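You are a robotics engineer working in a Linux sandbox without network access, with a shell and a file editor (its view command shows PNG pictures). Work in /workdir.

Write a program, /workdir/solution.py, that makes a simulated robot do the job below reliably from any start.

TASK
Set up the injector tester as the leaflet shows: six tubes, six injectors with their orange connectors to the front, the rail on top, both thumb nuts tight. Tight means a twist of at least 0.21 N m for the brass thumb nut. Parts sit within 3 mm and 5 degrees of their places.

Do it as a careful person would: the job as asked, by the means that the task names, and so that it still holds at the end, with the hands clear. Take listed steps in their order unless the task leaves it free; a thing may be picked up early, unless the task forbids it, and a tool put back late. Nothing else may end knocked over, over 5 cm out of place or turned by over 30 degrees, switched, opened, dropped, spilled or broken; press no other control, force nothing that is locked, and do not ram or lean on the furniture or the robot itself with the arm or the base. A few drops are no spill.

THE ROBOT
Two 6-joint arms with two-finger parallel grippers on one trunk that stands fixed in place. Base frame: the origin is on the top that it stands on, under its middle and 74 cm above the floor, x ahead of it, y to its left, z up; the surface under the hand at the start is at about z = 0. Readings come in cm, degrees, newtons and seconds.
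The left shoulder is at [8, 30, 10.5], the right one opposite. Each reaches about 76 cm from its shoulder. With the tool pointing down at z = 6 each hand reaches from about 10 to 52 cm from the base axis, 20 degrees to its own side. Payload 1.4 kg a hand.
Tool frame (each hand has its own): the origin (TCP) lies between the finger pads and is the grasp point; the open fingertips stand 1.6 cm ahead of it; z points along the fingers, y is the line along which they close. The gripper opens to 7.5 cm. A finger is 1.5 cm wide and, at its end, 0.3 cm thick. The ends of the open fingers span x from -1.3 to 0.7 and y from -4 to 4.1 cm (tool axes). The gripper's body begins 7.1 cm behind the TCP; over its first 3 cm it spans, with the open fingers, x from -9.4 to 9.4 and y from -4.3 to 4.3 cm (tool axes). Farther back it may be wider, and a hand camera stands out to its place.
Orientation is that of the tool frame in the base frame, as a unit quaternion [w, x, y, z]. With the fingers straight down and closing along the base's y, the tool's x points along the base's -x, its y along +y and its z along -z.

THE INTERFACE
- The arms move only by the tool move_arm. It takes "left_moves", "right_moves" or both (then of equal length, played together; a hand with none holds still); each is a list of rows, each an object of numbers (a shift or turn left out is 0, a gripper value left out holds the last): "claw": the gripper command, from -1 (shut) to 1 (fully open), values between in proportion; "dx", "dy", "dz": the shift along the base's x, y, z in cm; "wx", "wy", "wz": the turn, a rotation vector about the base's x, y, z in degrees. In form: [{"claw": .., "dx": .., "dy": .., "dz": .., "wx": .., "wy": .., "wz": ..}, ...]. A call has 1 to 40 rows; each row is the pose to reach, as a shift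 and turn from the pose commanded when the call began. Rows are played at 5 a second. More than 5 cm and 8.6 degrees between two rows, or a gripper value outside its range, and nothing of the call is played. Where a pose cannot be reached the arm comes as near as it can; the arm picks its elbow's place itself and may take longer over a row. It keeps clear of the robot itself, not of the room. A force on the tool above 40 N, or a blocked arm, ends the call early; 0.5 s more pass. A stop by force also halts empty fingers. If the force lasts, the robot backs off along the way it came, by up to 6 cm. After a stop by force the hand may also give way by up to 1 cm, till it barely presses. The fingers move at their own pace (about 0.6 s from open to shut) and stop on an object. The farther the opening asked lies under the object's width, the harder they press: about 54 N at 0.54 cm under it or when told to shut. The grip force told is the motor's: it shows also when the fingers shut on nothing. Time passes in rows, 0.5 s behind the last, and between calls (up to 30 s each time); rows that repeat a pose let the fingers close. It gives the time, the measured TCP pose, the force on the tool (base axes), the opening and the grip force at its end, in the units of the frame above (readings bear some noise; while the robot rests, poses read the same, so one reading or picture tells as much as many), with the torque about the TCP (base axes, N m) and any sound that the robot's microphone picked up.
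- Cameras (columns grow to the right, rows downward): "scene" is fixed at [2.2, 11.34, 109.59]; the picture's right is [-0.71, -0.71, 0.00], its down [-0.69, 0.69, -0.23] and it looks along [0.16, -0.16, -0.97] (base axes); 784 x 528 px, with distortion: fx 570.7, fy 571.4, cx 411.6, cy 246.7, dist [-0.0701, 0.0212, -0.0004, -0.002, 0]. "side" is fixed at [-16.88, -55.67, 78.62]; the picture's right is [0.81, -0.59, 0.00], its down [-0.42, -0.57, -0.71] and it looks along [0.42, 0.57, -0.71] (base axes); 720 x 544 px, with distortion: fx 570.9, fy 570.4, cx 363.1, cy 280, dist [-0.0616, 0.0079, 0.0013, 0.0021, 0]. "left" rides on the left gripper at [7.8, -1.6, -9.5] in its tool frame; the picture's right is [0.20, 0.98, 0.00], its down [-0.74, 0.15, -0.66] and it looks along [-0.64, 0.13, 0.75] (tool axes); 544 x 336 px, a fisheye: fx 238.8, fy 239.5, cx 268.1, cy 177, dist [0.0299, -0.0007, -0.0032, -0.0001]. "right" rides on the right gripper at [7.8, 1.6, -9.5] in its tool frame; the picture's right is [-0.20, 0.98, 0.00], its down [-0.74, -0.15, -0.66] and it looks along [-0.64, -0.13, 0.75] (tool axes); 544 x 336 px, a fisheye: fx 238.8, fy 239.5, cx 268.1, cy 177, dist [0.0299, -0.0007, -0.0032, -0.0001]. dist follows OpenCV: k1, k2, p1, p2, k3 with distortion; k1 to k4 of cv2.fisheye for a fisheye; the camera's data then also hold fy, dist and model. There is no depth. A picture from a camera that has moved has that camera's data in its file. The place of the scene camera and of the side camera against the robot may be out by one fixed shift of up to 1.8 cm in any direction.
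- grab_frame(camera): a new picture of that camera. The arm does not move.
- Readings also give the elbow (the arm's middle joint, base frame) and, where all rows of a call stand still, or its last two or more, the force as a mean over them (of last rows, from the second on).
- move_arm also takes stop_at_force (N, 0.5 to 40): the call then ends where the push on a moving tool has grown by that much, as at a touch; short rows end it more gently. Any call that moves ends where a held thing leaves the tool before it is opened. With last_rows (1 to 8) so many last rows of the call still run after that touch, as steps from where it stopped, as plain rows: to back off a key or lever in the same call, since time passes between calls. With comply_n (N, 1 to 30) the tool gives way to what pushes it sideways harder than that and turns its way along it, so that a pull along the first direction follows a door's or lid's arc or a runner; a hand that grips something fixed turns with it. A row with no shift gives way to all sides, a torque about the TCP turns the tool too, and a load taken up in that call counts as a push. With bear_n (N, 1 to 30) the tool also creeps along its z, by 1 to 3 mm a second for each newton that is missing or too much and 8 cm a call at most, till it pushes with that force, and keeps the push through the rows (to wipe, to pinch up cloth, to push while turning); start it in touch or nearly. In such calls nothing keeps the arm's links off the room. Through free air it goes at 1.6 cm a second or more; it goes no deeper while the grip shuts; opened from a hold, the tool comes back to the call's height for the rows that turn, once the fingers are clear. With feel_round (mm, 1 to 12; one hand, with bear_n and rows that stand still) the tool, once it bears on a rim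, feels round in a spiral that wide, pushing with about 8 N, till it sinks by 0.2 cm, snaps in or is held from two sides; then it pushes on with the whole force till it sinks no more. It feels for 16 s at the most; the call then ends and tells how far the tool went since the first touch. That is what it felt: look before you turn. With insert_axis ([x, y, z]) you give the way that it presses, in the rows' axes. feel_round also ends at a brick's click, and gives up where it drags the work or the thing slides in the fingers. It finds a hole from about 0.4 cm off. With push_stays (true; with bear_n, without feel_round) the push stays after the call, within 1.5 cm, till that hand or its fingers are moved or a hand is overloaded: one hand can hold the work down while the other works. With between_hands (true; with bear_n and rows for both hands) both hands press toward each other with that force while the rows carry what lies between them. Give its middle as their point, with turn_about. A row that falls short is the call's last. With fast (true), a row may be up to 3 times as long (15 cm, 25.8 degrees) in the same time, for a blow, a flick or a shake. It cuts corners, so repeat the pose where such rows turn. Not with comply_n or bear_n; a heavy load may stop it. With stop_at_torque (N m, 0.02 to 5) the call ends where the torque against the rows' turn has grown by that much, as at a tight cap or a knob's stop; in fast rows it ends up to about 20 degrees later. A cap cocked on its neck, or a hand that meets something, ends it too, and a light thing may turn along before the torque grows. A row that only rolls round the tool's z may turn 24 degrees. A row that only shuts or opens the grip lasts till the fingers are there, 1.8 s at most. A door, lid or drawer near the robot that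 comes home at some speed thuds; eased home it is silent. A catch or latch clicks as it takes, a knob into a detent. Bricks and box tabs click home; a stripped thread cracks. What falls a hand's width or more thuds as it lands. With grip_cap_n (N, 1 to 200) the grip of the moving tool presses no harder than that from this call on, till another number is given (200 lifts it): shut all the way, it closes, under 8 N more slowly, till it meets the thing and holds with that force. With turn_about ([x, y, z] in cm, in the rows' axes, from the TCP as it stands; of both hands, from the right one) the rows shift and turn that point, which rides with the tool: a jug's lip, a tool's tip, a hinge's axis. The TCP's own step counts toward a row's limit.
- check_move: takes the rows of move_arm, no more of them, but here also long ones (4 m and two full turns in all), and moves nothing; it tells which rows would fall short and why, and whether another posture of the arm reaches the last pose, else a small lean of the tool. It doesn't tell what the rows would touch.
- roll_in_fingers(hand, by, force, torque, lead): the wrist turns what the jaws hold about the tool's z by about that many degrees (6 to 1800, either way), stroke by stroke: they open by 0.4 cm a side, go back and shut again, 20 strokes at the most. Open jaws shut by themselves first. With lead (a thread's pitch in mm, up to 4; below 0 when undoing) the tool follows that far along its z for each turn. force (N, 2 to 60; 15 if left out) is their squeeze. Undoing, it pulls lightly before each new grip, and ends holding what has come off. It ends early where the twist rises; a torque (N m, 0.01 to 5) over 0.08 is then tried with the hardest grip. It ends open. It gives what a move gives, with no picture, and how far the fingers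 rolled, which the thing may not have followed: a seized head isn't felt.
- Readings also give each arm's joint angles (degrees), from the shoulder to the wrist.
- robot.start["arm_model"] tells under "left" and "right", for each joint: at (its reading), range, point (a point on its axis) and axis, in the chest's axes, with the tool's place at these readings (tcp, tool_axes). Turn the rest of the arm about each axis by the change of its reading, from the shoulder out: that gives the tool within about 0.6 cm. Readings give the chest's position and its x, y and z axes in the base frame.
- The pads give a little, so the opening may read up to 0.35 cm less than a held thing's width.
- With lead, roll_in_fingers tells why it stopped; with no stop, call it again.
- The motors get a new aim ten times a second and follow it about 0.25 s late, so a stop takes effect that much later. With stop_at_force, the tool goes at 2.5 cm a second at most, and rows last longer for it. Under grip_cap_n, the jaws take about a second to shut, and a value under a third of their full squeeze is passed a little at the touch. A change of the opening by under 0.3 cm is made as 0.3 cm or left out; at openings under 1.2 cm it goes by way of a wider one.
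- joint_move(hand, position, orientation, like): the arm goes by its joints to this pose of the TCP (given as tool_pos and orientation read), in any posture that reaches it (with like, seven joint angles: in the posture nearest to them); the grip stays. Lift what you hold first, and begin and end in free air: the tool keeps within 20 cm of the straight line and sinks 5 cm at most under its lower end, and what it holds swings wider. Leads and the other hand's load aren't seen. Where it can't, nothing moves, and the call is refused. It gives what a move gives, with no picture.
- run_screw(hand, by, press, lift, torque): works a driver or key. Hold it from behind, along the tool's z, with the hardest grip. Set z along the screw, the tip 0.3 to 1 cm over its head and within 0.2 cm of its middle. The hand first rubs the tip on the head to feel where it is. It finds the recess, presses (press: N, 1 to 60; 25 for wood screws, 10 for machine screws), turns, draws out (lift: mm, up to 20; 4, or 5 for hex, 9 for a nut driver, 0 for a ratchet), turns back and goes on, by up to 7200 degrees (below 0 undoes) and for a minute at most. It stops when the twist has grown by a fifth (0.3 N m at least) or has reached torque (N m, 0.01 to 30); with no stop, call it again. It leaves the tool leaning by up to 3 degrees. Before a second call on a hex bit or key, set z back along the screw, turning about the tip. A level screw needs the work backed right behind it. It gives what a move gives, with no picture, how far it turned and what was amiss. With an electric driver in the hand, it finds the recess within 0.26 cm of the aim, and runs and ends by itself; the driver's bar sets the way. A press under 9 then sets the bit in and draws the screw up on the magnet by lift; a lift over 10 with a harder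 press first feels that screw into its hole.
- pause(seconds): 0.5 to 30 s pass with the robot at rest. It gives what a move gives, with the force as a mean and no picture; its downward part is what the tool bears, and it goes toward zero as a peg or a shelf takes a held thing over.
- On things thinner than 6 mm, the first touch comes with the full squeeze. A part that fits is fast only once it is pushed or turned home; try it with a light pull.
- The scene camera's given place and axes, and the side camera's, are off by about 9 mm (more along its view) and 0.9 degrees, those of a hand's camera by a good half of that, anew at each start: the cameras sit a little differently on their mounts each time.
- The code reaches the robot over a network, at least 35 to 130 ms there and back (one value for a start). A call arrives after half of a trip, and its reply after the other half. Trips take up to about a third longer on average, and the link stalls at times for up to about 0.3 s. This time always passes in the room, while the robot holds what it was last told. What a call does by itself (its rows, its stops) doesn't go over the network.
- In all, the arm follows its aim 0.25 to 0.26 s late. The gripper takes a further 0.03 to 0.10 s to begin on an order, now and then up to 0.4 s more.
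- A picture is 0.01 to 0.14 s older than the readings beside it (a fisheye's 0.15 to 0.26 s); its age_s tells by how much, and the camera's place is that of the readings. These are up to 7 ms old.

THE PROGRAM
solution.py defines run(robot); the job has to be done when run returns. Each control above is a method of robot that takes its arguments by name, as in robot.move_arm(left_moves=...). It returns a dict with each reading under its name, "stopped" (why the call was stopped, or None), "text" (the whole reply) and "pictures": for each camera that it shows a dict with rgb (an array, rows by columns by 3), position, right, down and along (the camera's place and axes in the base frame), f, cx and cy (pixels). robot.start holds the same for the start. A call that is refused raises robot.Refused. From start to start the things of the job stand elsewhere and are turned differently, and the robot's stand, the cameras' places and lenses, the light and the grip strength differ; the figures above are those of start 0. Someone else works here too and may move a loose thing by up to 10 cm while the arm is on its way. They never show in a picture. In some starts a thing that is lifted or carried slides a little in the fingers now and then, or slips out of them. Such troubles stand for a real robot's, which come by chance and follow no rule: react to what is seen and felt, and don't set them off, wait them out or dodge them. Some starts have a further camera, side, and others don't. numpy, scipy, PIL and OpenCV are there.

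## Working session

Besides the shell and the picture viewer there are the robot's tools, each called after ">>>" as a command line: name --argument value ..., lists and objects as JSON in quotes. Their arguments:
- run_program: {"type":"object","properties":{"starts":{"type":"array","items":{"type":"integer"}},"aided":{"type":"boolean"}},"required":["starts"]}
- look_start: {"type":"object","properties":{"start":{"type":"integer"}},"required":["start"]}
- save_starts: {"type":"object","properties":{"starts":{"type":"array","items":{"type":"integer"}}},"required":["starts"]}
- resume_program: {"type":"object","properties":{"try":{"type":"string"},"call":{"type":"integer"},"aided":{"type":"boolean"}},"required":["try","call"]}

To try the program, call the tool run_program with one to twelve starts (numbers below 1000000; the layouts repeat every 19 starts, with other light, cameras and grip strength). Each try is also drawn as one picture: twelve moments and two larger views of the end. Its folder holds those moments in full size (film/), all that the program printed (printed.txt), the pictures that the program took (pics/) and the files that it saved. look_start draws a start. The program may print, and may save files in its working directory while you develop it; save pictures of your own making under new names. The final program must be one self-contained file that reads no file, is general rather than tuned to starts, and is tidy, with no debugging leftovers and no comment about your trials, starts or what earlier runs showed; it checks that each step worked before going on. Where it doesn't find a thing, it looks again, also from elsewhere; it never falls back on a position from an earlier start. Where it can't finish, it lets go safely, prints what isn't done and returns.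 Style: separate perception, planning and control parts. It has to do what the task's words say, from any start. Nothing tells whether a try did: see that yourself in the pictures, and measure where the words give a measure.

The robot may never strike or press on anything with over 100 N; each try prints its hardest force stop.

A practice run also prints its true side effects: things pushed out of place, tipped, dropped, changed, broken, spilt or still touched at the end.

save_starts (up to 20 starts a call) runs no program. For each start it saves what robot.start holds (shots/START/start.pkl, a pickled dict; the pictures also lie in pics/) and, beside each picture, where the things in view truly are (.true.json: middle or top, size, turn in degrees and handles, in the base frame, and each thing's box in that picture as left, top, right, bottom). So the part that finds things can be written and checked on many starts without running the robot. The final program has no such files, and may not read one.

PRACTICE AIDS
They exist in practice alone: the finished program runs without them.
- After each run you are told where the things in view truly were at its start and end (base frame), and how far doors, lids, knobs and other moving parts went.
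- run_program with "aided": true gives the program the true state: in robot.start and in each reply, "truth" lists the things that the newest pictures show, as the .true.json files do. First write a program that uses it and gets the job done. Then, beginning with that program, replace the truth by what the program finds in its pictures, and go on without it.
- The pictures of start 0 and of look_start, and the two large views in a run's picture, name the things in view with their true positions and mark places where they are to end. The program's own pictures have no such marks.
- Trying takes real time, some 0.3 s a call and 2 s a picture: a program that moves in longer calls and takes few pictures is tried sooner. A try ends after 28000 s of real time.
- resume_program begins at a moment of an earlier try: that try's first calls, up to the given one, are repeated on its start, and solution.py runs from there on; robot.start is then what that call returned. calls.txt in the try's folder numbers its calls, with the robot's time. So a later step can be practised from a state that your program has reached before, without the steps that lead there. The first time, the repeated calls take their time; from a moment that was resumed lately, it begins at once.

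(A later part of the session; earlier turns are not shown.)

```bash
cd /workdir/dev; cat src/62_grasp.py src/64_plan.py src/70_arm.py
```

```text
# ======================================================================================
# Planning: viewpoints and grasps
# ======================================================================================

def heading_from(hand, point):
    way = point - arm_base(hand)
    return np.arctan2(way[1], way[0])


def viewpoints(space, point, distances, slopes_deg, lowest, seed, count=60):
    """Free tool poses whose camera sees a point from a range of distances and of angles from the vertical."""
    random, poses = np.random.default_rng(seed), []
    for _ in range(100 * count):
        aside = DEG * random.uniform(12, 35)
        tool = tool_pose(point, heading_from(space.hand, point) + DEG * random.uniform(-80, 80),
                         DEG * random.uniform(*slopes_deg) - aside, DEG * random.uniform(-20, 20))
        eye = random.uniform(*distances) * np.array([np.sin(aside), 0, -np.cos(aside)])
        tool = tool @ make_pose(eye - camera_mount(space.hand)[:3, 3])
        if space.slack(tool) > 5 and space.lowest(tool) > lowest and space.gap(tool) > 2.9:
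            poses.append(tool)
            if len(poses) == count:
                break
    return poses


def near_view_merit(picture, body, screens):
    """How well a picture from a planned place would show a body; one in the stand should be seen from its front."""
    to_eye = picture.pose[:3, 3] - body.surface.mean(0)
    frontal = 1.3 - unit(to_eye)[0] if body.position[2] > 9 else 1.0
    return Outline(picture, [body], screens, body.pose).share ** 2 * frontal / np.linalg.norm(to_eye)


def side_view_merit(picture, part, screens, other_eye):
    """How well a picture from a planned place would show a part, beside one that is taken from other_eye.

    The stand should show below the part, and the plain bench behind it.
    """
    eye = picture.pose[:3, 3]
    ray = unit(part.position - eye)
    across = np.cross(ray, unit(part.position - other_eye))[2]
    below = picture.shows(picture.pixels(part.position - on_axis(3, 6, 9, 12, 15)))
    plain = 1.0 if ray[2] < -0.72 * abs(ray[0]) else 0.35
    return (Outline(picture, [part], screens, part.pose).share ** 2 * abs(across) * below.mean() * plain
            / np.linalg.norm(part.surface - eye, axis=1).max())


class Grip:
    """A place at which a part is held, and what it costs to use it.

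    The point at height on the part's axis lies depth ahead of the TCP, where the part is width wide.
    There the part may rock by about rock degrees between the pads.
    """

    def __init__(self, height, depth, width, tilts, headings=range(-180, 180, 10), cost=0.0, rock=0.3):
        self.height, self.depth, self.width, self.cost, self.rock = height, depth, width, cost, rock
        self.tilts, self.headings = np.arange(tilts[0], tilts[1] + 1, 7.5), headings

    def is_felt(self, opening):
        """Whether shut fingers with this opening have the part between them."""
        return -0.4 < opening - self.width < 0.2

    def tool(self, heading, tilt):
        """The tool's pose in the part's frame."""
        return tool_pose(self.height * UP, heading, tilt) @ make_pose([0, 0, -self.depth])


NUT_RIM = Grip(1.39, 0.7, 2.78, (-45, 180))
GRIPS = {TUBES: [Grip(9.1, 0.3, 3.0, (-60, 120)), Grip(5.0, 0.4, 3.0, (-120, 120), cost=6)],
         INJECTORS: [Grip(4.2, 0.7, 1.88, (-60, 60), (-180, -170, -10, 0, 10, 170)),
                     Grip(6.25, 0.95, 1.38, (-105, 105), cost=5, rock=1.0),
                     Grip(2.2, 0.95, 1.86, (-120, 120), cost=12)],
         RAILS: [Grip(3.5, 0.9, 1.4, (-45, 90), rock=1.0), Grip(1.6, 0.3, 2.54, (-45, 60), (-90, 90), cost=2)],
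         NUTS: [NUT_RIM, Grip(1.05, 1.15, 2.78, (-172.5, 180), cost=8)]}
SYMMETRY_DEG = {TUBES: 10, INJECTORS: 360, RAILS: 180, NUTS: 10}


class Hold:
    """One way for a hand to hold a part: a tool pose in the part's frame, and those that its symmetry makes alike."""

    def __init__(self, kind, hand, grip, tool, cost=0.0):
        self.kind, self.hand, self.grip, self.cost = kind, hand, grip, cost
        self.tools = turns(tool, SYMMETRY_DEG[kind], 0, 359)

    def fits(self):
        """Whether the part is clear of the hand, but for the pads."""
        points = transform(inverse(self.tools[0]), surface_points(self.kind.shape))
        balls = HAND_BALLS[self.hand]
        return (cdist(points, balls[:, :3]) > balls[:, 3]).all() and all(
            Body(gripper_shape(self.hand, round(self.grip.width + play, 1)), np.eye(4)).distance(points).min() > 0
            for play in (0.1, 0.8, 1.5))


@functools.lru_cache(maxsize=None)
def holds_of(kind):
    """All holds for a kind. In the cheap ones the tool is steep and the camera sees the part's side and front."""
    holds = []
    for hand, grip in itertools.product(HANDS, GRIPS[kind]):
        for heading, tilt in itertools.product(grip.headings, grip.tilts):
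            if -SYMMETRY_DEG[kind] <= 2 * heading < SYMMETRY_DEG[kind]:
                cost = grip.cost + min((tilt / 30) ** 2, 6) + 6 * (tilt < 0) + (kind is INJECTORS) * (heading / 64) ** 2
                holds.append(Hold(kind, hand, grip, grip.tool(heading * DEG, tilt * DEG), cost))
    return sorted(filter(Hold.fits, holds), key=lambda hold: hold.cost)


class Stroke:
    """How one hand turns a nut: tilted, and clockwise about the stud through some headings.

    The wrist cannot point the tool straight down as high as the nuts sit, so it cannot simply roll.
    """

    def __init__(self, hand, tilt, headings):
        self.hand, self.tilt, self.headings = hand, tilt, headings
        self.angle = headings[0] - headings[-1]
        self.merit = self.angle - 1.2 * tilt

    def tools(self, nut):
        """The tool's poses from the stroke's start to its end."""
        return [nut @ NUT_RIM.tool(heading, self.tilt) for heading in self.headings]


def plan_strokes(space, highest, lowest):
    """The free strokes of one arm for a nut on its way between two poses."""
    for tilt in DEG * np.arange(24, 49, 6):
        def is_free(heading):
            tools = [nut @ NUT_RIM.tool(heading, tilt) for nut in (highest, lowest)]
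            return all(space.slack(tool) > 4 and space.gap(tool) > 0.1 and space.gap(shifted(tool, 0.8 * UP)) > 0.8
                       for tool in tools)

        for free, run in itertools.groupby(DEG * np.arange(176, -180, -4), is_free):
            headings = np.array(list(run))
            if free and len(headings) > 8:
                yield Stroke(space.hand, tilt, headings)


# ======================================================================================
# Planning: transfers of parts
# ======================================================================================

# How far above its seat a part begins to enter it, and how much higher it is lined up.
ENTRY = {TUBES: 4.7, INJECTORS: 1.6, RAILS: 4.6, NUTS: 1.3}
HOVER = 0.8


class Stance:
    """A tool pose at a part, the opening of the fingers there, the shift by which they leave, and its cost."""

    def __init__(self, tool, width, back, cost):
        self.tool, self.width, self.back, self.cost = tool, width, back, cost


class Station:
    """A pose at which a part lies or may be put, and the stances in which it can be held there."""

    def __init__(self, bench, kind, pose, thing=None, plays=(2.0, 1.0)):
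        self.part, self.kind, self.thing, self.plays = Body(kind.shape, pose), kind, thing, plays
        self.entry = ENTRY[kind] if bench.is_in_stand(pose) else 1.8
        self.calibration, self.to_stand = bench.calibration, inverse(bench.stand.pose)
        self.obstacles = bench.obstacles(*([thing] if thing else bench.occupants(kind, pose)))
        self.space = functools.lru_cache(maxsize=None)(self._space)
        self.stance = functools.lru_cache(maxsize=None)(self._best_stance)

    def _space(self, hand, width):
        return Space(hand, self.calibration, self.obstacles, parked_berth(hand), width)

    def _best_stance(self, hold):
        best = None
        for cost, index in sorted((self.reach_cost(hold, tool), k) for k, tool in enumerate(hold.tools)):
            if cost + 1.5 >= (best.cost if best else np.inf):
                break
            best = cheapest([best, self.stance_at(hold, hold.tools[index])])
        return best

    def reach_cost(self, hold, in_part):
        """How awkward a tool pose is for the arm."""
        tool = self.part.pose @ in_part
        if tool[2, 2] > -0.45 or abs(tool[2, 1]) > 0.4:
            return np.inf
        slack = joint_slack(self.calibration.joints(hold.hand, shifted(tool, (self.entry + HOVER) * UP)))
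        if slack > 2.5:
            slack = min(slack, joint_slack(self.calibration.joints(hold.hand, tool)))
        return 8 / min(slack, 20) + 15 * tool[2, 1] ** 2 if slack > 2.5 else np.inf

    def hidden_share(self, hand, tool):
        eye, points = (tool @ camera_mount(hand))[:3, 3], self.part.surface[::3]
        return np.mean(np.any([body.hides(eye, points) for body in self.obstacles], axis=0))

    def stance_at(self, hold, in_part, least=0.1, ways=None):
        """The best stance for a tool pose in the part's frame and some ways out, or None if there is no room."""
        tool, stances = self.part.pose @ in_part, []
        ways = ways or (UP, unit(UP - tool[:3, 2]), -tool[:3, 2])
        cost = self.reach_cost(hold, in_part)
        clear = max(self.part.surface[:, 2].max() - tool[2, 3] + 2.5, 3.0)
        for play in self.plays if cost < np.inf else ():
            space = self.space(hold.hand, hold.grip.width + play)
            if space.lowest(tool) < least:
                continue
            gap = space.least_gap([tool, *straight(tool, shifted(tool, (self.entry + HOVER) * UP), 2.0)], least)
            for way in ways if gap >= least else ():
                back = way * clear / way[2]
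                room = min(gap, space.least_gap(straight(tool, shifted(tool, back), 2.0), least))
                if room >= least:
                    stances.append(Stance(tool, hold.grip.width + play, back, cost + 2 / np.clip(room, 0.05, 1.5)
                                          + 3 * (play < self.plays[0]) - 0.1 * space.gap(shifted(tool, back))))
            if gap > 0.7 and stances:
                break
        best = cheapest(stances)
        if best and self.thing:
            best.cost += 8 * self.hidden_share(hold.hand, tool) ** 2
        return best


def cheapest(options):
    return min((option for option in options if option), key=lambda option: option.cost, default=None)


class Transfer:
    """A plan to take a part at one station and to put it down at another."""

    def __init__(self, hold, origin, target, cost):
        self.hold, self.origin, self.target = hold, origin, target
        self.pick = origin.stance(hold)
        self.in_part = inverse(origin.part.pose) @ self.pick.tool
        self.cost = cost + self.pick.cost + target.stance(hold).cost


def best_transfer(origins, targets, failed=()):
    """The cheapest transfer from one of some stations to one of others, which come with their later costs.

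    Holds that are like those that have failed cost more.
    """
    best = None
    for hold in holds_of(origins[0].kind):
        shunned = sum(2 + 4 * (old is hold) for old in failed if (old.hand, old.grip) == (hold.hand, hold.grip))
        for (target, later_cost), origin in itertools.product(targets.items(), origins):
            cost = hold.cost + shunned + later_cost
            ends = (origin, target) if len(origins) < len(targets) else (target, origin)
            if (not best or cost + 3 < best.cost) and all(end.stance(hold) for end in ends):
                best = cheapest([best, Transfer(hold, origin, target, cost)])
    return best


LAID_DOWN = {TUBES: [UPRIGHT, *turns(lying(1.5), 60)],
             INJECTORS: [*turns(lying(0.93, 83), 60), *turns(lying(0.93, -83), 60)],
             RAILS: turns(UPRIGHT, 30, -90, 89),
             NUTS: [UPRIGHT, *turns(lying(1.39), 60)]}
REGRASP_COST = 8.0


def resting_places(bench, kind):
    """Stations near the stand at which a part can be put down to be taken in another way."""
    obstacles = np.vstack([as_balls(bench.obstacles()), TRUNK_BALLS])

    def clearance(points):
        x, y, _ = transform(inverse(bench.stand.pose), points).T
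        to_things = (cdist(points[:, :2], obstacles[:, :2]) - obstacles[:, 3]).min(1)
        return np.min([to_things, points[:, 0] - 6, 26 - x, 46 - np.abs(y)], axis=0)

    grid, spots = transform(bench.stand.pose, patch(np.arange(-20, 21, 2.0), np.arange(-40, 41, 2.0), 0)), []
    for spot in grid[np.argsort(-clearance(grid))]:
        if len(spots) < 6 and all(np.linalg.norm(spot - other) > 16 for other in spots):
            spots.append(spot)
    poses = [shifted(rest, spot - Body(kind.shape, rest).surface.mean(0) * [1, 1, 0])
             for spot, rest in itertools.product(spots, LAID_DOWN[kind])]
    poses = [pose for pose in poses if clearance(Body(kind.shape, pose).surface[::2]).min() > 2.0]
    if kind is INJECTORS:
        seats = [bench.seat(kind, slot) for slot in range(6)
                 if (TUBES, slot) in bench.placed and (kind, slot) not in bench.placed]
        poses += [seat @ turn for seat in seats[::2] for turn in turns(UPRIGHT, 30)]
    return [Station(bench, kind, pose) for pose in poses]


def plan_transfer(bench, things, targets, failed=()):
    """The first transfer of the best chain that brings one of some things to one of some stations, or None."""
    origins = [Station(bench, thing.kind, thing.pose, thing) for thing in things]
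    targets, rests, best = dict.fromkeys(targets, 0.0), None, None
    for legs in range(1, 5):
        best = cheapest([best, best_transfer(origins, targets, failed)])
        if best and best.cost < 32 * legs:
            break
        rests = resting_places(bench, things[0].kind) if rests is None else [r for r in rests if r not in targets]
        onward = {rest: best_transfer([rest], targets) for rest in rests}
        targets = {rest: transfer.cost + REGRASP_COST for rest, transfer in onward.items() if transfer}
    return best


# ======================================================================================
# Control: the arms
# ======================================================================================

class Trouble(Exception):
    """A step did not work as planned."""


FULL_WIDTH = 7.5


class Load(Body):
    """A part in the fingers; its pose is given in the tool frame."""

    def __init__(self, hold, pose):
        super().__init__(hold.kind.shape, between_pads(pose), spread(0.1, 1))
        self.kind, self.hand, self.grip = hold.kind, hold.hand, hold.grip

    @property
    def hold(self):
        return Hold(self.kind, self.hand, self.grip, inverse(self.pose))


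class Arm:
    """One arm: its readings, its true pose by the calibration, and its moves."""

    def __init__(self, rig, hand):
        self.rig, self.hand = rig, hand
        self.mount = camera_mount(hand)
        self.trim = np.eye(4)
        self.load = None

    def reading(self, name):
        return np.array(self.rig.readings[f"{self.hand}_{name}"], float)

    @property
    def reported(self):
        """The tool's pose as the motors tell it."""
        return make_pose(self.reading("tool_pos"),
                         Rotation.from_quat(np.roll(self.reading("orientation"), -1)).as_matrix())

    @property
    def joints(self):
        joints = solve_joints(self.hand, self.reported)
        return DEG * np.delete(self.reading("joint angles"), 2) if joints is None else joints

    @property
    def tool(self):
        """The tool's true pose: that of the calibration, trimmed by what the last picture from nearby showed."""
        return self.rig.calibration.tool(self.hand, self.joints) @ self.trim

    @property
    def width(self):
        return float(self.reading("gripper_width"))

    @property
    def holds(self):
        """Whether the fingers still have their load between them."""
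        return self.load is not None and self.width > 0.5

    @property
    def force(self):
        return self.reading("wrist_force")

    @property
    def twist(self):
        """Torque about the vertical on the tool, from the part of it that the big joints' friction leaves alone."""
        line = self.reported[:3, :3] @ WRIST_TO_TCP
        return float(self.reading("wrist_torque") @ line / line[2])

    def bodies(self, tool):
        """The gripper and its load at a tool pose."""
        gripper = Body(gripper_shape(self.hand, round(self.width, 1)), tool)
        return [gripper, Body(self.load.shape, tool @ self.load.pose)] if self.load else [gripper]

    def play(self, rows, **options):
        """One call of move_arm. Returns why it stopped early, or None."""
        self.rig.readings = self.rig.call("move_arm", **{f"{self.hand}_moves": rows}, **options)
        return self.rig.readings["stopped"]

    def aim(self, tool):
        """The pose that the motors have to report for the tool to truly be at a pose."""
        joints = self.rig.calibration.joints(self.hand, tool @ inverse(self.trim))
        if joints is None:
            raise Trouble("a pose is out of reach")
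        return arm_chain(self.hand, joints)[2]

    def rows(self, aims):
        """Rows that lead from the reported pose through the aims."""
        start = self.reported
        steps = [np.r_[aim[:3, 3] - start[:3, 3], start[:3, :3] @ twist_between(start, aim)[3:] / DEG]
                 for aim in aims]
        return [dict(zip(("dx", "dy", "dz", "wx", "wy", "wz"), step.tolist())) for step in steps]

    def follow(self, poses, **options):
        """Lead the tool through poses and let it come to rest. Returns why it stopped early, or None."""
        aims = [self.reported]
        for pose in poses:
            aims += straight(aims[-1], self.aim(pose), 3.0, 8.2)
        aims = aims[1:]
        while aims:
            now, aims = straight(self.reported, aims[0], 4.5, 8.0) + aims[1:36], aims[36:]
            stopped = self.play(self.rows(now if aims else now + now[-1:]), **options)
            miss = twist_between(self.reported, now[-1])
            if stopped or np.linalg.norm(miss[:3]) > 2.0 or np.linalg.norm(miss[3:]) > 6 * DEG:
                return stopped or "the arm fell short"
        return None

    def move(self, poses):
        """Lead the tool through free poses."""
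        stopped = self.follow(poses)
        if stopped:
            raise Trouble(f"the {self.hand} arm stopped: {stopped}")

    def move_to(self, pose):
        self.move(straight(self.tool, pose))

    def creep(self, tool, sink=0.0, **options):
        """Take most of a short way to a pose, as the joints overshoot it when they break loose, and sink further."""
        near = self.tool @ from_twist(0.7 * twist_between(self.tool, tool))
        return self.follow(straight(self.tool, shifted(near, -sink * UP), 0.4), **options)

    def settle(self, tool, shift, turn=1.5 * DEG):
        """Creep toward a near pose until the tool is within a shift and a turn of it; its height matters less."""
        for _ in range(4):
            miss = (tool[:3, 3] - self.tool[:3, 3]) * [1, 1, 0.6]
            if np.linalg.norm(miss) < shift and np.linalg.norm(twist_between(self.tool, tool)[3:]) < turn:
                break
            stopped = self.creep(tool)
            if stopped:
                raise Trouble(f"the {self.hand} arm stopped: {stopped}")

    def open(self, width=FULL_WIDTH, **options):
        self.play([{"claw": float(np.clip(2 * width / FULL_WIDTH - 1, -1, 1))}] * 2, **options)


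class Rig:
    """The robot: its two arms, their calibration and its cameras."""

    def __init__(self, robot):
        self.robot, self.readings = robot, robot.start
        self.calibration = Calibration()
        self.arms = {hand: Arm(self, hand) for hand in HANDS}
        self.gains = {}

    def other(self, arm):
        return next(other for other in self.arms.values() if other is not arm)

    def call(self, control, **arguments):
        try:
            return getattr(self.robot, control)(**arguments)
        except self.robot.Refused as refusal:
            raise Trouble(f"{control} was refused: {refusal}") from refusal

    def picture(self, camera, pose=None):
        """A new picture with balanced colours; pose is where the camera truly is, if that is known."""
        picture = Picture(self.call("grab_frame", camera=camera)["pictures"][camera])
        if pose is not None:
            picture.pose = pose
        self.gains[camera] = picture.balance(self.calibration.stand[1, 3], self.gains.get(camera))
        return picture

    def space(self, arm, obstacles, width=None, load=None):
        """The room that an arm has beside the other one."""
        other = self.other(arm)
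        return Space(arm.hand, self.calibration, obstacles + other.bodies(other.tool),
                     berth(other.hand, other.joints, other.tool),
                     arm.width if width is None else width, load)
```

```bash
cd /workdir/dev; cat src/75_eyes.py src/78_scout.py
```

```text
# ======================================================================================
# Control: taking pictures and keeping the bench up to date
# ======================================================================================

BENCH_AREA = (2, -82), (72, 86)


class Sight:
    """A hand's picture, the grippers and loads that may stand in its way, and the tool's pose with its covariance."""

    def __init__(self, picture, screens, tool, cov):
        self.picture, self.screens, self.tool, self.cov = picture, screens, tool, cov

    def doubt(self, pose):
        """Covariance that the camera's uncertain place adds to what the picture tells about a pose."""
        carry = adjoint(inverse(pose) @ self.tool)
        return carry @ self.cov @ carry.T


class Eyes:
    """Takes the pictures and hands them to perception."""

    def __init__(self, rig, bench):
        self.rig, self.bench = rig, bench
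        self.scene_in_stand = None
        self.lenses = {}

    def hide_arms(self, picture, arms):
        """Leave out what some arms hide. Returns their grippers and loads."""
        screens = []
        for arm in arms:
            picture.cover(np.vstack(arm_balls(arm.hand, arm.joints, arm.tool)) * [1, 1, 1, 1.2])
            screens += arm.bodies(arm.tool)
        return screens

    def scene(self):
        """A top view of the whole bench, and what stands in its way."""
        pose = None if self.scene_in_stand is None else self.bench.stand.pose @ self.scene_in_stand
        picture = self.rig.picture("scene", pose)
        screens = self.hide_arms(picture, self.rig.arms.values())
        return TopView(picture, *BENCH_AREA), screens

    def find_stand(self, arm=None):
        """Find the stand in the scene picture, or in that of an arm, and start the calibration from there."""
        view, screens = self.scene()
        scene_pose = view.picture.pose
        if arm:
            view = TopView(self.rig.picture(arm.hand, arm.tool @ arm.mount), *BENCH_AREA)
        match = max(find(view, STANDS, screens, rise=1.0), key=lambda m: m.quality * m.count, default=None)
        if match is None or match.quality < 0.5:
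            return False
        self.rig.calibration.restart(match.pose)
        self.scene_in_stand = inverse(match.pose) @ scene_pose
        return True

    def survey(self, fallen=False):
        """Bring the loose things up to date from the scene picture."""
        view, screens = self.scene()
        self.bench.take_in(view, screens, KINDS, fallen, 0.3)
        note('survey', [(t.kind.name[:3], t.trust, *pz(t.pose)[[0, 1, 4]].round().astype(int).tolist()) for t in self.bench.things])  #D
        overlay('survey', view.picture, self.bench.obstacles(), screens, 1.5)  #D

    def find_mount(self, arm):
        """Find how the camera sits on the hand from the outline of the fingers."""
        design = camera_mount(arm.hand)
        picture = self.rig.picture(arm.hand)
        picture.pose = design
        match = fit_outline(picture, arm.bodies(np.eye(4)), [], design, spread(np.array([0.3, 0.3, 0.55]), 0.35))
        arm.mount = design @ inverse(match.pose) @ design
        note('mount', match.quality, tw(design, arm.mount))  #D
        return match.quality > 0.7

    def look(self, arm, strained=False):
        """Take a hand's picture, and trim the tool's pose where it shows the stand.

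        The calibration learns from it too, unless the arm is strained by a touch or by the rail's weight.
        """
        arm.trim = np.eye(4)
        calibration, tool = self.rig.calibration, arm.tool
        strained = strained or (arm.load is not None and arm.load.kind is RAILS)
        picture = self.rig.picture(arm.hand, tool @ arm.mount)
        others = self.hide_arms(picture, [self.rig.other(arm)])
        landmarks, keys = self.bench.landmarks()
        screens = others + arm.bodies(tool) + self.bench.bodies(*keys)
        cov = calibration.uncertainty(arm.hand, arm.joints) + strained * spread(0.12, 0.4)
        for scale in (1, 4):
            match = fit_outline(picture, landmarks, screens, tool, scale * cov)
            if match.count < 80:
                break
            note('look', arm.hand, match.count, match.quality, tw(tool, tool @ inverse(match.pose) @ tool))  #D
            if match.quality > 0.5:
                in_stand = inverse(calibration.stand) @ tool @ inverse(match.pose) @ tool
                if not strained:
                    calibration.add(arm.hand, arm.joints, in_stand, match.information)
                arm.trim = inverse(arm.tool) @ calibration.stand @ in_stand
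                cov = match.cov
                break
        picture.pose = arm.tool @ arm.mount
        return Sight(picture, others + arm.bodies(arm.tool), arm.tool, cov)

    def preview(self, arm, tool):
        """A stand-in for the picture that a hand would take at a tool pose."""
        if arm.hand not in self.lenses:
            self.lenses[arm.hand] = self.rig.picture(arm.hand)
        picture = self.lenses[arm.hand]
        picture.pose, picture.open[:] = tool @ arm.mount, 1
        self.hide_arms(picture, [self.rig.other(arm)])
        return picture

    def look_around(self, sight, point, kinds, reach=15):
        """Bring the things near a point up to date from a hand's picture."""
        self.bench.take_in(TopView(sight.picture, point[:2] - reach, point[:2] + reach), sight.screens, kinds, True)
        note('around', point, [(t.kind.name[:3], t.trust, *pz(t.pose).round(1).tolist()) for t in self.bench.things if t.kind in kinds])  #D
        overlay('around', sight.picture, self.bench.obstacles(), sight.screens)  #D

    def locate(self, sight, body, cov, *without):
        """Fit one body in a sight; without names it among the bench's things."""
        return fit_body(sight.picture, body.shape, body.pose, cov + sight.doubt(body.pose),
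                        sight.screens + self.bench.obstacles(*without))

    def see_again(self, sight, thing, shift):
        """Look for a loose thing within about shift of its pose, and bring that up to date if it is there."""
        upright = tilt_of(thing.pose) < 0.1
        turn = 0.01 if upright and thing.kind in (TUBES, NUTS) else 120 * shift / thing.kind.size
        expected = Body(thing.shape, make_pose(thing.position, rot_z(yaw_of(thing.pose))) if upright else thing.pose)
        covs = [on_bench(expected.pose, scale * shift, scale * turn, 0.1 + 0.1 * scale * shift) for scale in (0.6, 1.6)]
        if not upright:
            covs.append(spread(shift, 0.7 * turn))
        match = max((self.locate(sight, expected, cov, thing) for cov in covs), key=lambda match: match.quality)
        note('  see', thing.kind.name, thing.trust, match.quality, match.count, match.share, tw(thing.pose, match.pose))  #D
        if is_seen(thing.kind, match):
            thing.pose = match.pose
        return match

    def measure_load(self, arm, sight):
        """Find how the part sits in the fingers, where it may have slid. Returns whether it was seen there."""
        load, tool = arm.load, arm.tool
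        load.pose = between_pads(load.pose)
        gripper, part = arm.bodies(tool)
        spin = np.r_[0, 0, 0, load.pose[:3, 2]] * (DEG if load.kind in (INJECTORS, RAILS) else 0)
        best = None
        for shift, pitch, turn in ((0.08, 0.7, 2), (0.35, 4, 5), (0.7, 12, 12)):
            cov = spread(np.array([shift, 0.03, shift]), np.array([load.grip.rock, pitch, load.grip.rock]))
            match = fit_outline(sight.picture, [part], [gripper] + self.bench.obstacles(), tool,
                                cov + np.outer(spin, spin) * turn**2)
            note('  load', shift, match.quality, match.count, tw(tool, match.pose))  #D
            if best is None or match.quality > best.quality + 0.04:
                best = match
            elif best.quality > 0.7:
                break
        if best.quality > 0.5:
            load.pose, load.cov = inverse(tool) @ best.pose @ load.pose, best.cov
        overlay('load', sight.picture, [*arm.bodies(tool), *self.bench.obstacles()])  #D
        return best.quality > 0.5

    def watch_load(self, arm, sight):
        """After measure_load, correct the part's pose by where the other hand's camera sees it."""
        view = self.look(self.rig.other(arm))
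        in_hand = 4 * arm.load.cov + spread(0.06, 0.3)
        both = sight.cov + in_hand + view.doubt(arm.tool)
        screens = [body for body in view.screens if body.shape is not arm.load.shape] + self.bench.obstacles()
        match = max([fit_outline(view.picture, arm.bodies(arm.tool)[1:], screens, arm.tool, scale * both)
                     for scale in (0.3, 1, 3)], key=lambda match: match.quality)
        note('watch', match.quality, match.count, tw(arm.tool, match.pose))  #D
        if match.quality > 0.66:
            pull = np.linalg.solve(both, twist_between(arm.tool, match.pose))
            arm.trim, arm.load.pose = arm.trim @ from_twist(sight.cov @ pull), from_twist(in_hand @ pull) @ arm.load.pose
        overlay('watch', view.picture, [*arm.bodies(arm.tool), *self.bench.obstacles()])  #D

    def check_part(self, sight, kind, slot):
        """Look for a part at its seat. Returns the match, and whether it shows the part in place."""
        expected = self.bench.part(kind, slot)
        turn = 4 if kind is INJECTORS else 0.01
        tilt = min(0.7, 7 / kind.size)
        match, loose = [self.locate(sight, expected, cov, (kind, slot)) for cov in (
            spread(0.07, np.array([tilt, 0.7, turn])),
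            spread(np.array([0.2, 0.2, 0.6]), np.array([4 * tilt, 3, 3 * turn])))]
        if loose.quality > match.quality + 0.08:
            match = loose
        miss = twist_between(expected.pose, match.pose)
        note('check', kind.name, slot, match.quality, match.count, match.share, 'LOOSE' if match is loose else '', tw(expected.pose, match.pose), tr(kind.name, transform(match.pose, kind.middle)))  #D
        return match, bool(match.quality > 0.55 and match.share > 0.3
                           and np.linalg.norm(miss[:3]) < 0.27 and np.linalg.norm(miss[3:]) < 3.5 * DEG)


# ======================================================================================
# Control: going about and looking
# ======================================================================================

CRUISE = 11.5


class Scout:
    """Leads the arms about the bench, and takes their cameras to where something has to be looked at."""

    def __init__(self, rig, bench, eyes):
        self.rig, self.bench, self.eyes = rig, bench, eyes
        self.seeds = itertools.count()

    def try_travel(self, arm, pose, height=CRUISE):
        """Go to a pose if there is a free way."""
        way = self.rig.space(arm, self.bench.obstacles(), load=arm.load).way(arm.tool, pose, height)
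        if way:
            arm.move(way)
            arm.trim = np.eye(4)
        return way is not None

    def travel(self, arm, pose):
        """Go to a pose; an arm that is hemmed in first feels its way upward."""
        for _ in range(3):
            if self.try_travel(arm, pose):
                return
            arm.follow(straight(arm.tool, shifted(arm.tool, 2 * UP)), stop_at_force=15)
        raise Trouble(f"there is no free way for the {arm.hand} arm")

    def park(self, arm):
        if np.linalg.norm(arm.tool[:3, 3] - park_pose(arm.hand)[:3, 3]) > 5:
            self.travel(arm, park_pose(arm.hand))

    def post(self, arm, point, distances, slopes_deg, lowest, merit, obstacles=()):
        """Take an arm's camera to the best of some places from which it sees a point. Returns whether it got there."""
        space = self.rig.space(arm, self.bench.obstacles() + list(obstacles), FULL_WIDTH)
        poses = viewpoints(space, point, distances, slopes_deg, lowest, next(self.seeds))
        merits = [merit(pose) for pose in poses]
        note('post', arm.hand, len(poses), max(merits, default=0))  #D
        if not any(merits[k] > 0 and self.try_travel(arm, poses[k]) for k in np.argsort(merits)[:-4:-1]):
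            return False
        if arm.width < FULL_WIDTH - 0.5:
            arm.open()
        return True

    def calibrate(self, arm):
        """Look at the stand from several places, each time from where the arm is least well known."""
        calibration = self.rig.calibration

        def merit(tool):
            joints = calibration.joints(arm.hand, tool)
            if not calibration.count(arm.hand):
                return joint_slack(joints)
            return np.linalg.det(calibration.uncertainty(arm.hand, joints))

        for attempt in range(9):
            point = transform(calibration.stand, [0, (0, 5, -5)[attempt % 3], 3])
            if calibration.count(arm.hand) < 6 and self.post(arm, point, (20, 36), (20, 65), CRUISE + 2, merit):
                self.eyes.look(arm)

    def post_watcher(self, arm):
        """Bring the other hand's camera to where it sees this hand's part from another side, if it can."""
        watcher, (gripper, part) = self.rig.other(arm), arm.bodies(arm.tool)

        def merit(tool):
            screens = [gripper, Body(gripper_shape(watcher.hand, FULL_WIDTH), tool)]
            return side_view_merit(self.eyes.preview(watcher, tool), part, screens, (arm.tool @ arm.mount)[:3, 3])

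        return self.post(watcher, part.position, (20, 40), (35, 85), 6, merit, arm.bodies(shifted(arm.tool, -5 * UP)))

    def view(self, body, slopes_deg, *without):
        """A near and open sight of a body from one of the hands, or None; without names it among the bench's things."""
        point = body.surface.mean(0)
        for arm in sorted(self.rig.arms.values(), key=lambda arm: abs(np.linalg.norm(point - arm_base(arm.hand)) - 36)):
            def merit(tool):
                screens = [Body(gripper_shape(arm.hand, FULL_WIDTH), tool), *self.bench.obstacles(*without)]
                return near_view_merit(self.eyes.preview(arm, tool), body, screens)

            self.park(self.rig.other(arm))
            if self.post(arm, point, (17, 34), slopes_deg, CRUISE, merit):
                return self.eyes.look(arm)
        return None

    def settle_doubts(self):
        """Look from near at each thing that is in doubt; it is confirmed, found nearby or forgotten."""
        for _ in range(12):
            doubted = [thing for thing in self.bench.things if thing.trust == DOUBTED]
            if not doubted:
                return
            thing = doubted[0]
            sight = self.view(thing, (10, 50), thing)
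            if sight is None:
                thing.trust = BELIEVED
            elif is_seen(thing.kind, self.eyes.see_again(sight, thing, 0.7)) and not self.bench.has_twin(thing):
                thing.trust = CONFIRMED
                overlay('sure', sight.picture, self.bench.obstacles(), sight.screens)  #D
            else:
                self.bench.things.remove(thing)
                self.eyes.look_around(sight, thing.middle, self.bench.missing())

    def search(self, origin):
        """Look all over the bench for the things that are missing, first near origin."""
        places = transform(self.bench.stand.pose, patch((-16, 0, 16), range(-45, 46, 18), 0))
        places = sorted(places, key=lambda place: np.linalg.norm(place[:2] - origin[:2]))
        for place in [origin * [1, 1, 0]] * 2 + places:
            if not self.bench.missing():
                return
            if sight := self.view(Body(TUBE, make_pose(place)), (10, 45)):
                self.eyes.look_around(sight, place, self.bench.missing())
                self.settle_doubts()

    def inspect(self, keys):
        """Look at placed parts from up to three places. Returns the best match for each that never shows in place."""
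        matches = {key: [] for key in keys}
        for key in [key for key in keys for _ in range(3)]:
            if key in matches and (sight := self.view(self.bench.part(*key), (50, 85), key)):
                for other in list(matches):
                    match, seated = self.eyes.check_part(sight, *other)
                    matches[other].append(match)
                    if seated:
                        del matches[other]
                overlay('inspect', sight.picture, self.bench.obstacles(), sight.screens)  #D
        return {key: max(seen, key=lambda match: match.quality) for key, seen in matches.items() if seen}
```

```bash
cd /workdir/dev; cat src/80_carry.py src/85_nuts.py
```

```text
# ======================================================================================
# Control: carrying parts
# ======================================================================================

class Carrier:
    """Carries out one transfer: picks a part up, carries it and puts it down."""

    def __init__(self, scout, plan):
        self.scout, self.bench, self.eyes, self.plan = scout, scout.bench, scout.eyes, plan
        self.arm, self.kind = scout.rig.arms[plan.hold.hand], plan.hold.kind
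        self.goal_in_stand = None
        self.watched = False

    def run(self):
        """Returns the part as a loose thing at its new pose."""
        try:
            self.pick()
            return self.put([self.plan.target])
        except Trouble as trouble:  #D
            note('CARRY TROUBLE', trouble, snd(self.scout.rig.readings))  #D
            raise  #D
        finally:
            if self.arm.holds:
                self.put_back()
            self.arm.load = None

    def sight_things(self, wanted):
        """Bring the poses of the wanted thing and of those around it up to date."""
        sight = self.eyes.look(self.arm)
        near = [thing for thing in self.bench.things if thing.distance([wanted.middle])[0] < 14]
        for thing in sorted(near, key=lambda thing: np.linalg.norm(thing.middle - sight.picture.pose[:3, 3])):
            match = self.eyes.see_again(sight, thing, 0.5)
            if thing is wanted:
                gone = match.quality < 0.35 if thing.trust == CONFIRMED else not is_seen(thing.kind, match)
            else:
                gone = thing.trust != CONFIRMED and match.share > 0.7 and match.quality < 0.35
            if gone:
                thing.trust = DOUBTED
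        overlay('pick', sight.picture, self.bench.obstacles(), sight.screens)  #D
        if any(thing.trust == DOUBTED for thing in near):
            raise Trouble("something is not where it was")

    def pick(self):
        arm, plan, thing = self.arm, self.plan, self.plan.origin.thing
        self.scout.park(self.scout.rig.other(arm))
        if arm.width > plan.pick.width + 1:
            arm.open(plan.pick.width)
        self.scout.travel(arm, shifted(plan.pick.tool, plan.pick.back))
        arm.open(plan.pick.width)
        self.sight_things(thing)
        plan.origin = Station(self.bench, self.kind, thing.pose, thing, [plan.pick.width - plan.hold.grip.width])
        stance = plan.origin.stance_at(plan.hold, plan.in_part, 0.0, [plan.pick.back])
        if stance is None:
            raise Trouble(f"there is no room to take the {self.kind.name} as planned")
        if np.linalg.norm(stance.tool[:3, 3] + stance.back - arm.tool[:3, 3]) > 0.3 * plan.origin.plays[0]:
            arm.move_to(shifted(stance.tool, 0.9 * stance.back))
        arm.move_to(stance.tool)
        for _ in range(2):
            self.eyes.see_again(self.eyes.look(arm), thing, 0.2)
            if np.linalg.norm((thing.pose @ plan.in_part)[:3, 3] - arm.tool[:3, 3]) < 0.15:
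                break
            arm.settle(thing.pose @ plan.in_part, 0.12)
        load = Load(plan.hold, inverse(arm.tool) @ thing.pose)
        arm.open(0)
        note('gripped', arm.width, arm.force, arm.reading('grasp_force'))  #D
        if not load.grip.is_felt(arm.width):
            thing.trust = DOUBTED
            arm.open(stance.width)
            arm.move_to(shifted(arm.tool, stance.back))
            raise Trouble(f"the fingers missed the {self.kind.name}")
        self.bench.things.remove(thing)
        arm.load = load
        arm.move_to(shifted(arm.tool, (plan.origin.entry + HOVER) * UP))
        self.sight_load()

    def sight_load(self, strained=False):
        """Bring the held part's pose up to date."""
        sight = self.eyes.look(self.arm, strained)
        if not (self.arm.holds and self.eyes.measure_load(self.arm, sight)):
            raise Trouble(f"the {self.kind.name} is not in the fingers as it should be")
        if self.watched:
            self.eyes.watch_load(self.arm, sight)
        return sight

    def approach(self, stations):
        """Carry the part above the best of some stations. Returns the stance and the entry height there."""
        arm, hold = self.arm, self.arm.load.hold
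        stations = [station for station in stations if station.stance(hold)]
        if not stations:
            raise Trouble(f"there is no room to put the {self.kind.name} down as it is held")
        station = min(stations, key=lambda station: station.stance(hold).cost)
        stance = station.stance(hold)
        self.goal_in_stand = station.to_stand @ stance.tool @ arm.load.pose
        self.scout.travel(arm, shifted(self.goal(), (station.entry + HOVER + 0.5) * UP) @ inverse(arm.load.pose))
        return stance, station.entry

    def goal(self, sight=None):
        """Where the part is to go; for an injector, a sight tells just where the mouth of its tube is."""
        goal = self.bench.stand.pose @ self.goal_in_stand
        if sight and self.kind is INJECTORS and self.bench.is_in_stand(goal):
            tube = TUBES, int(np.argmin(np.abs(HOLE_Y - self.goal_in_stand[1, 3])))
            match = self.eyes.locate(sight, self.bench.part(*tube), spread(0.04, np.array([0.6, 0.6, 0.01])), tube)
            if match.quality > 0.6:
                goal[:2, 3] = transform(match.pose, 10 * UP)[:2]
        return goal

    def height_over(self, goal):
        return (self.arm.tool @ self.arm.load.pose)[2, 3] - goal[2, 3]

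    def align(self, height):
        """Bring the held part straight above its goal. Returns the goal as last seen."""
        arm, turn = self.arm, (0.3 if self.kind is RAILS else 1.2) * DEG
        for _ in range(4):
            goal = self.goal(self.sight_load())
            above, part = shifted(goal, height * UP), arm.tool @ arm.load.pose
            miss = (part[:3, 3] - above[:3, 3]) * [1, 1, 0.2]
            note('align', tw(above, part), tr(self.kind.name, arm.tool[:3, 3]))  #D
            if np.linalg.norm(miss) < 0.13 and np.linalg.norm(twist_between(above, part)[3:]) < 1.5 * turn:
                break
            arm.settle(above @ inverse(arm.load.pose), 0.1, turn)
        return goal

    def lower(self, goal, entry, push):
        """Lower the held part, in short steps where it enters and where it comes home, until it bears push."""
        arm, least, stalls = self.arm, np.inf, 0
        for _ in range(30):
            height = self.height_over(goal)
            if height < -0.05 or stalls > 4:
                break
            step = 0.9 if 1.5 < height < entry - 0.5 else min(0.35, height + 0.2)
            stopped = arm.creep(shifted(goal, height * UP) @ inverse(arm.load.pose), step, stop_at_force=22)
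            note('  down', tw(goal, arm.tool @ arm.load.pose), arm.force, stopped or '')  #D
            stalls = stalls + 1 if height - self.height_over(goal) < 0.5 * step else 0
            if not stalls:
                least = min(least, arm.force[2])
            if not arm.holds or (stalls and stopped) or arm.force[2] > min(least + push + 6 * (not stalls), 28):
                break

    def put(self, stations):
        """Put the held part down at one of some stations; if it does not go in, the other hand comes to watch."""
        stance, entry = self.approach(stations)
        for attempt, aside in enumerate([0 * UP, 0 * UP, *circle(0.15, 0, 4)]):
            if attempt == (self.kind is not RAILS) and self.bench.is_in_stand(self.goal()):
                self.watched = self.scout.post_watcher(self.arm)
            goal = shifted(self.align(entry + HOVER), aside)
            self.lower(goal, entry, min(9 + 3 * attempt, 16))
            self.sight_load(strained=True)
            note('lowered', attempt, tw(goal, self.arm.tool @ self.arm.load.pose), tr(self.kind.name, self.arm.tool[:3, 3]))  #D
            if self.height_over(goal) < 0.45:
                return self.release(stance)
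            self.arm.move_to(shifted(self.arm.tool, (entry + HOVER + 0.6 - self.height_over(goal)) * UP))
        raise Trouble(f"the {self.kind.name} does not go in")

    def release(self, stance):
        """Let go of the part and draw the fingers back. Returns the part as a loose thing."""
        arm = self.arm
        thing = Thing(self.kind, arm.tool @ arm.load.pose, BELIEVED)
        arm.open(stance.width)
        arm.load = None
        self.bench.things.append(thing)
        arm.move_to(shifted(arm.tool, stance.back))
        return thing

    def put_back(self):
        """Set the held part down by touch: where it came from, else on a free place, else right below."""
        arm = self.arm
        try:
            self.scout.park(self.scout.rig.other(arm))
            home = self.plan.origin
            stance, entry = self.approach([home] if home.stance(arm.load.hold) else resting_places(self.bench, self.kind))
            goal = self.goal()
            arm.settle(shifted(goal, (entry + HOVER) * UP) @ inverse(arm.load.pose), 0.1)
        except Trouble:
            part = arm.bodies(arm.tool)[1]
            stance, entry = Stance(arm.tool, arm.width + 1.5, 3 * UP, 0.0), np.inf
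            goal = shifted(part.pose, -part.surface[:, 2].min() * UP)
        with contextlib.suppress(Trouble):
            self.lower(goal, entry, 6)
        self.release(stance).trust = DOUBTED


# ======================================================================================
# Control: turning the nuts
# ======================================================================================

PITCH = 0.125
TIGHT = 0.21
SNUG = 0.15
PROOF = 0.3
FIRM = 0.36
SWING_PLAY = 1.6


class NutTurner:
    """Turns the nut on one stud, stroke by stroke."""

    def __init__(self, scout, slot):
        self.scout, self.bench, self.eyes, self.slot = scout, scout.bench, scout.eyes, slot
        rig, top = scout.rig, self.bench.seat(NUTS, slot)
        self.width = NUT_RIM.width + SWING_PLAY
        spaces = [Space(hand, rig.calibration, self.bench.obstacles((NUTS, slot)), parked_berth(hand), self.width)
                  for hand in HANDS]
        strokes = [stroke for space in spaces
                   for stroke in plan_strokes(space, top, shifted(top, (RAIL_TOP - top[2, 3]) * UP))]
        if not strokes:
            raise Trouble("no hand can turn the nut")
        self.stroke = max(strokes, key=lambda stroke: stroke.merit)
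        self.arm = rig.arms[self.stroke.hand]
        note('stroke', slot, self.stroke.hand, self.stroke.tilt / DEG, self.stroke.headings[[0, -1]] / DEG)  #D

    @property
    def tools(self):
        return self.stroke.tools(self.bench.part(NUTS, self.slot).pose)

    @property
    def index(self):
        """Which of the stroke's poses the tool is nearest to."""
        return int(np.argmax([tool[:3, 1] @ self.arm.tool[:3, 1] for tool in self.tools]))

    @property
    def gap(self):
        return self.bench.part(NUTS, self.slot).position[2] - RAIL_TOP

    def swing_to(self, index):
        """Lead the open fingers round the nut."""
        steps = np.linspace(self.index, index, int(abs(index - self.index) / 1.5) + 2)
        self.arm.move([self.tools[k] for k in steps[1:].round().astype(int)])

    def measure(self):
        """Find how high the nut sits. Returns whether it was seen."""
        sight, nut = self.eyes.look(self.arm), self.bench.part(NUTS, self.slot)
        match = self.eyes.locate(sight, nut, spread(np.array([0.02, 0.02, 0.2]), 0.2), (NUTS, self.slot))
        note('nut', match.quality, match.pose[2, 3], tr(' nut', nut.position), tr('rail', nut.position))  #D
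        if match.quality > 0.35:
            self.bench.put(NUTS, self.slot, max(match.pose[2, 3], RAIL_TOP) - SEAT_Z[NUTS])
        if match.quality < 0.5: overlay('nut', sight.picture, self.bench.obstacles(), sight.screens)  #D
        return match.quality > 0.35

    def arrive(self):
        """Bring the open fingers round the nut. Returns whether it is seen or felt there."""
        middle = self.tools[len(self.tools) // 2]
        self.scout.park(self.scout.rig.other(self.arm))
        self.scout.travel(self.arm, shifted(middle, 3 * UP))
        self.arm.open(self.width)
        seen = self.measure()
        self.arm.move_to(self.tools[len(self.tools) // 2])
        if seen or self.measure():
            return True
        felt = self.shut()
        self.arm.open(self.width)
        return felt

    def shut(self):
        self.arm.open(0)
        return NUT_RIM.is_felt(self.arm.width)

    def leave(self):
        self.swing_to(len(self.tools) // 2)
        self.measure()
        self.arm.move_to(shifted(self.arm.tool, 3 * UP))

    @contextlib.contextmanager
    def gripping(self):
        """Take the nut at the start of the stroke, and let go of it afterwards."""
        self.swing_to(0)
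        self.arm.settle(self.tools[0], 0.18)
        try:
            if not self.shut():
                raise Trouble("the fingers missed the nut")
            yield
        finally:
            self.arm.open(self.width)

    def run_down(self):
        """Turn the nut down until it nearly touches the rail."""
        lead, press = PITCH * self.stroke.angle / (2 * np.pi), 0.1
        while (count := min(5, int((self.gap - 0.08) / lead))) > 0:
            before = self.gap
            for _ in range(count):
                sink = (press if before > 0.55 else lead / 2) * UP
                with self.gripping():
                    stopped = self.arm.follow([shifted(tool, -sink) for tool in self.tools[2::2]], stop_at_torque=0.3)
                    note('turn', self.arm.twist, self.arm.force, stopped or '')  #D
                if stopped:
                    break
            self.measure()
            if stopped and self.gap < 0.25:
                return
            if before - self.gap < 0.3 * count * lead:
                press += 0.1
                if press > 0.55:
                    raise Trouble("the nut does not run down its thread")

    def idle_twist(self):
        """What the joints' friction adds to the twist, felt on a part of the stroke with open fingers."""
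        twists = []
        self.swing_to(0)
        for tool in self.tools[2:11:2]:
            self.arm.move([tool])
            twists.append(self.arm.twist)
        return np.mean(twists[1:])

    def tighten(self, wanted):
        """Turn the nut in short steps until it resists with the wanted twist. Returns the twist that it took."""
        idle, best = self.idle_twist(), 0.0
        for _ in range(12):
            twists, index = [0.0], 0
            with self.gripping():
                while index < len(self.tools) - 1 and min(twists[-2:]) < wanted:
                    goal = min(index + (1 if twists[-1] > 0.7 * wanted else 3), len(self.tools) - 1)
                    self.arm.move(self.tools[index + 1:goal + 1])
                    twists, index = twists + [self.arm.twist - idle], goal
            reached = np.minimum(twists[1:], twists[:-1]).max()
            note('twists', idle, np.array(twists), tr(' nut', self.arm.tool[:3, 3]))  #D
            if reached >= wanted or TIGHT + 0.05 < reached < best + 0.02:
                return max(best, reached)
            best = max(best, reached)
        raise Trouble("the nut does not get tight")
```

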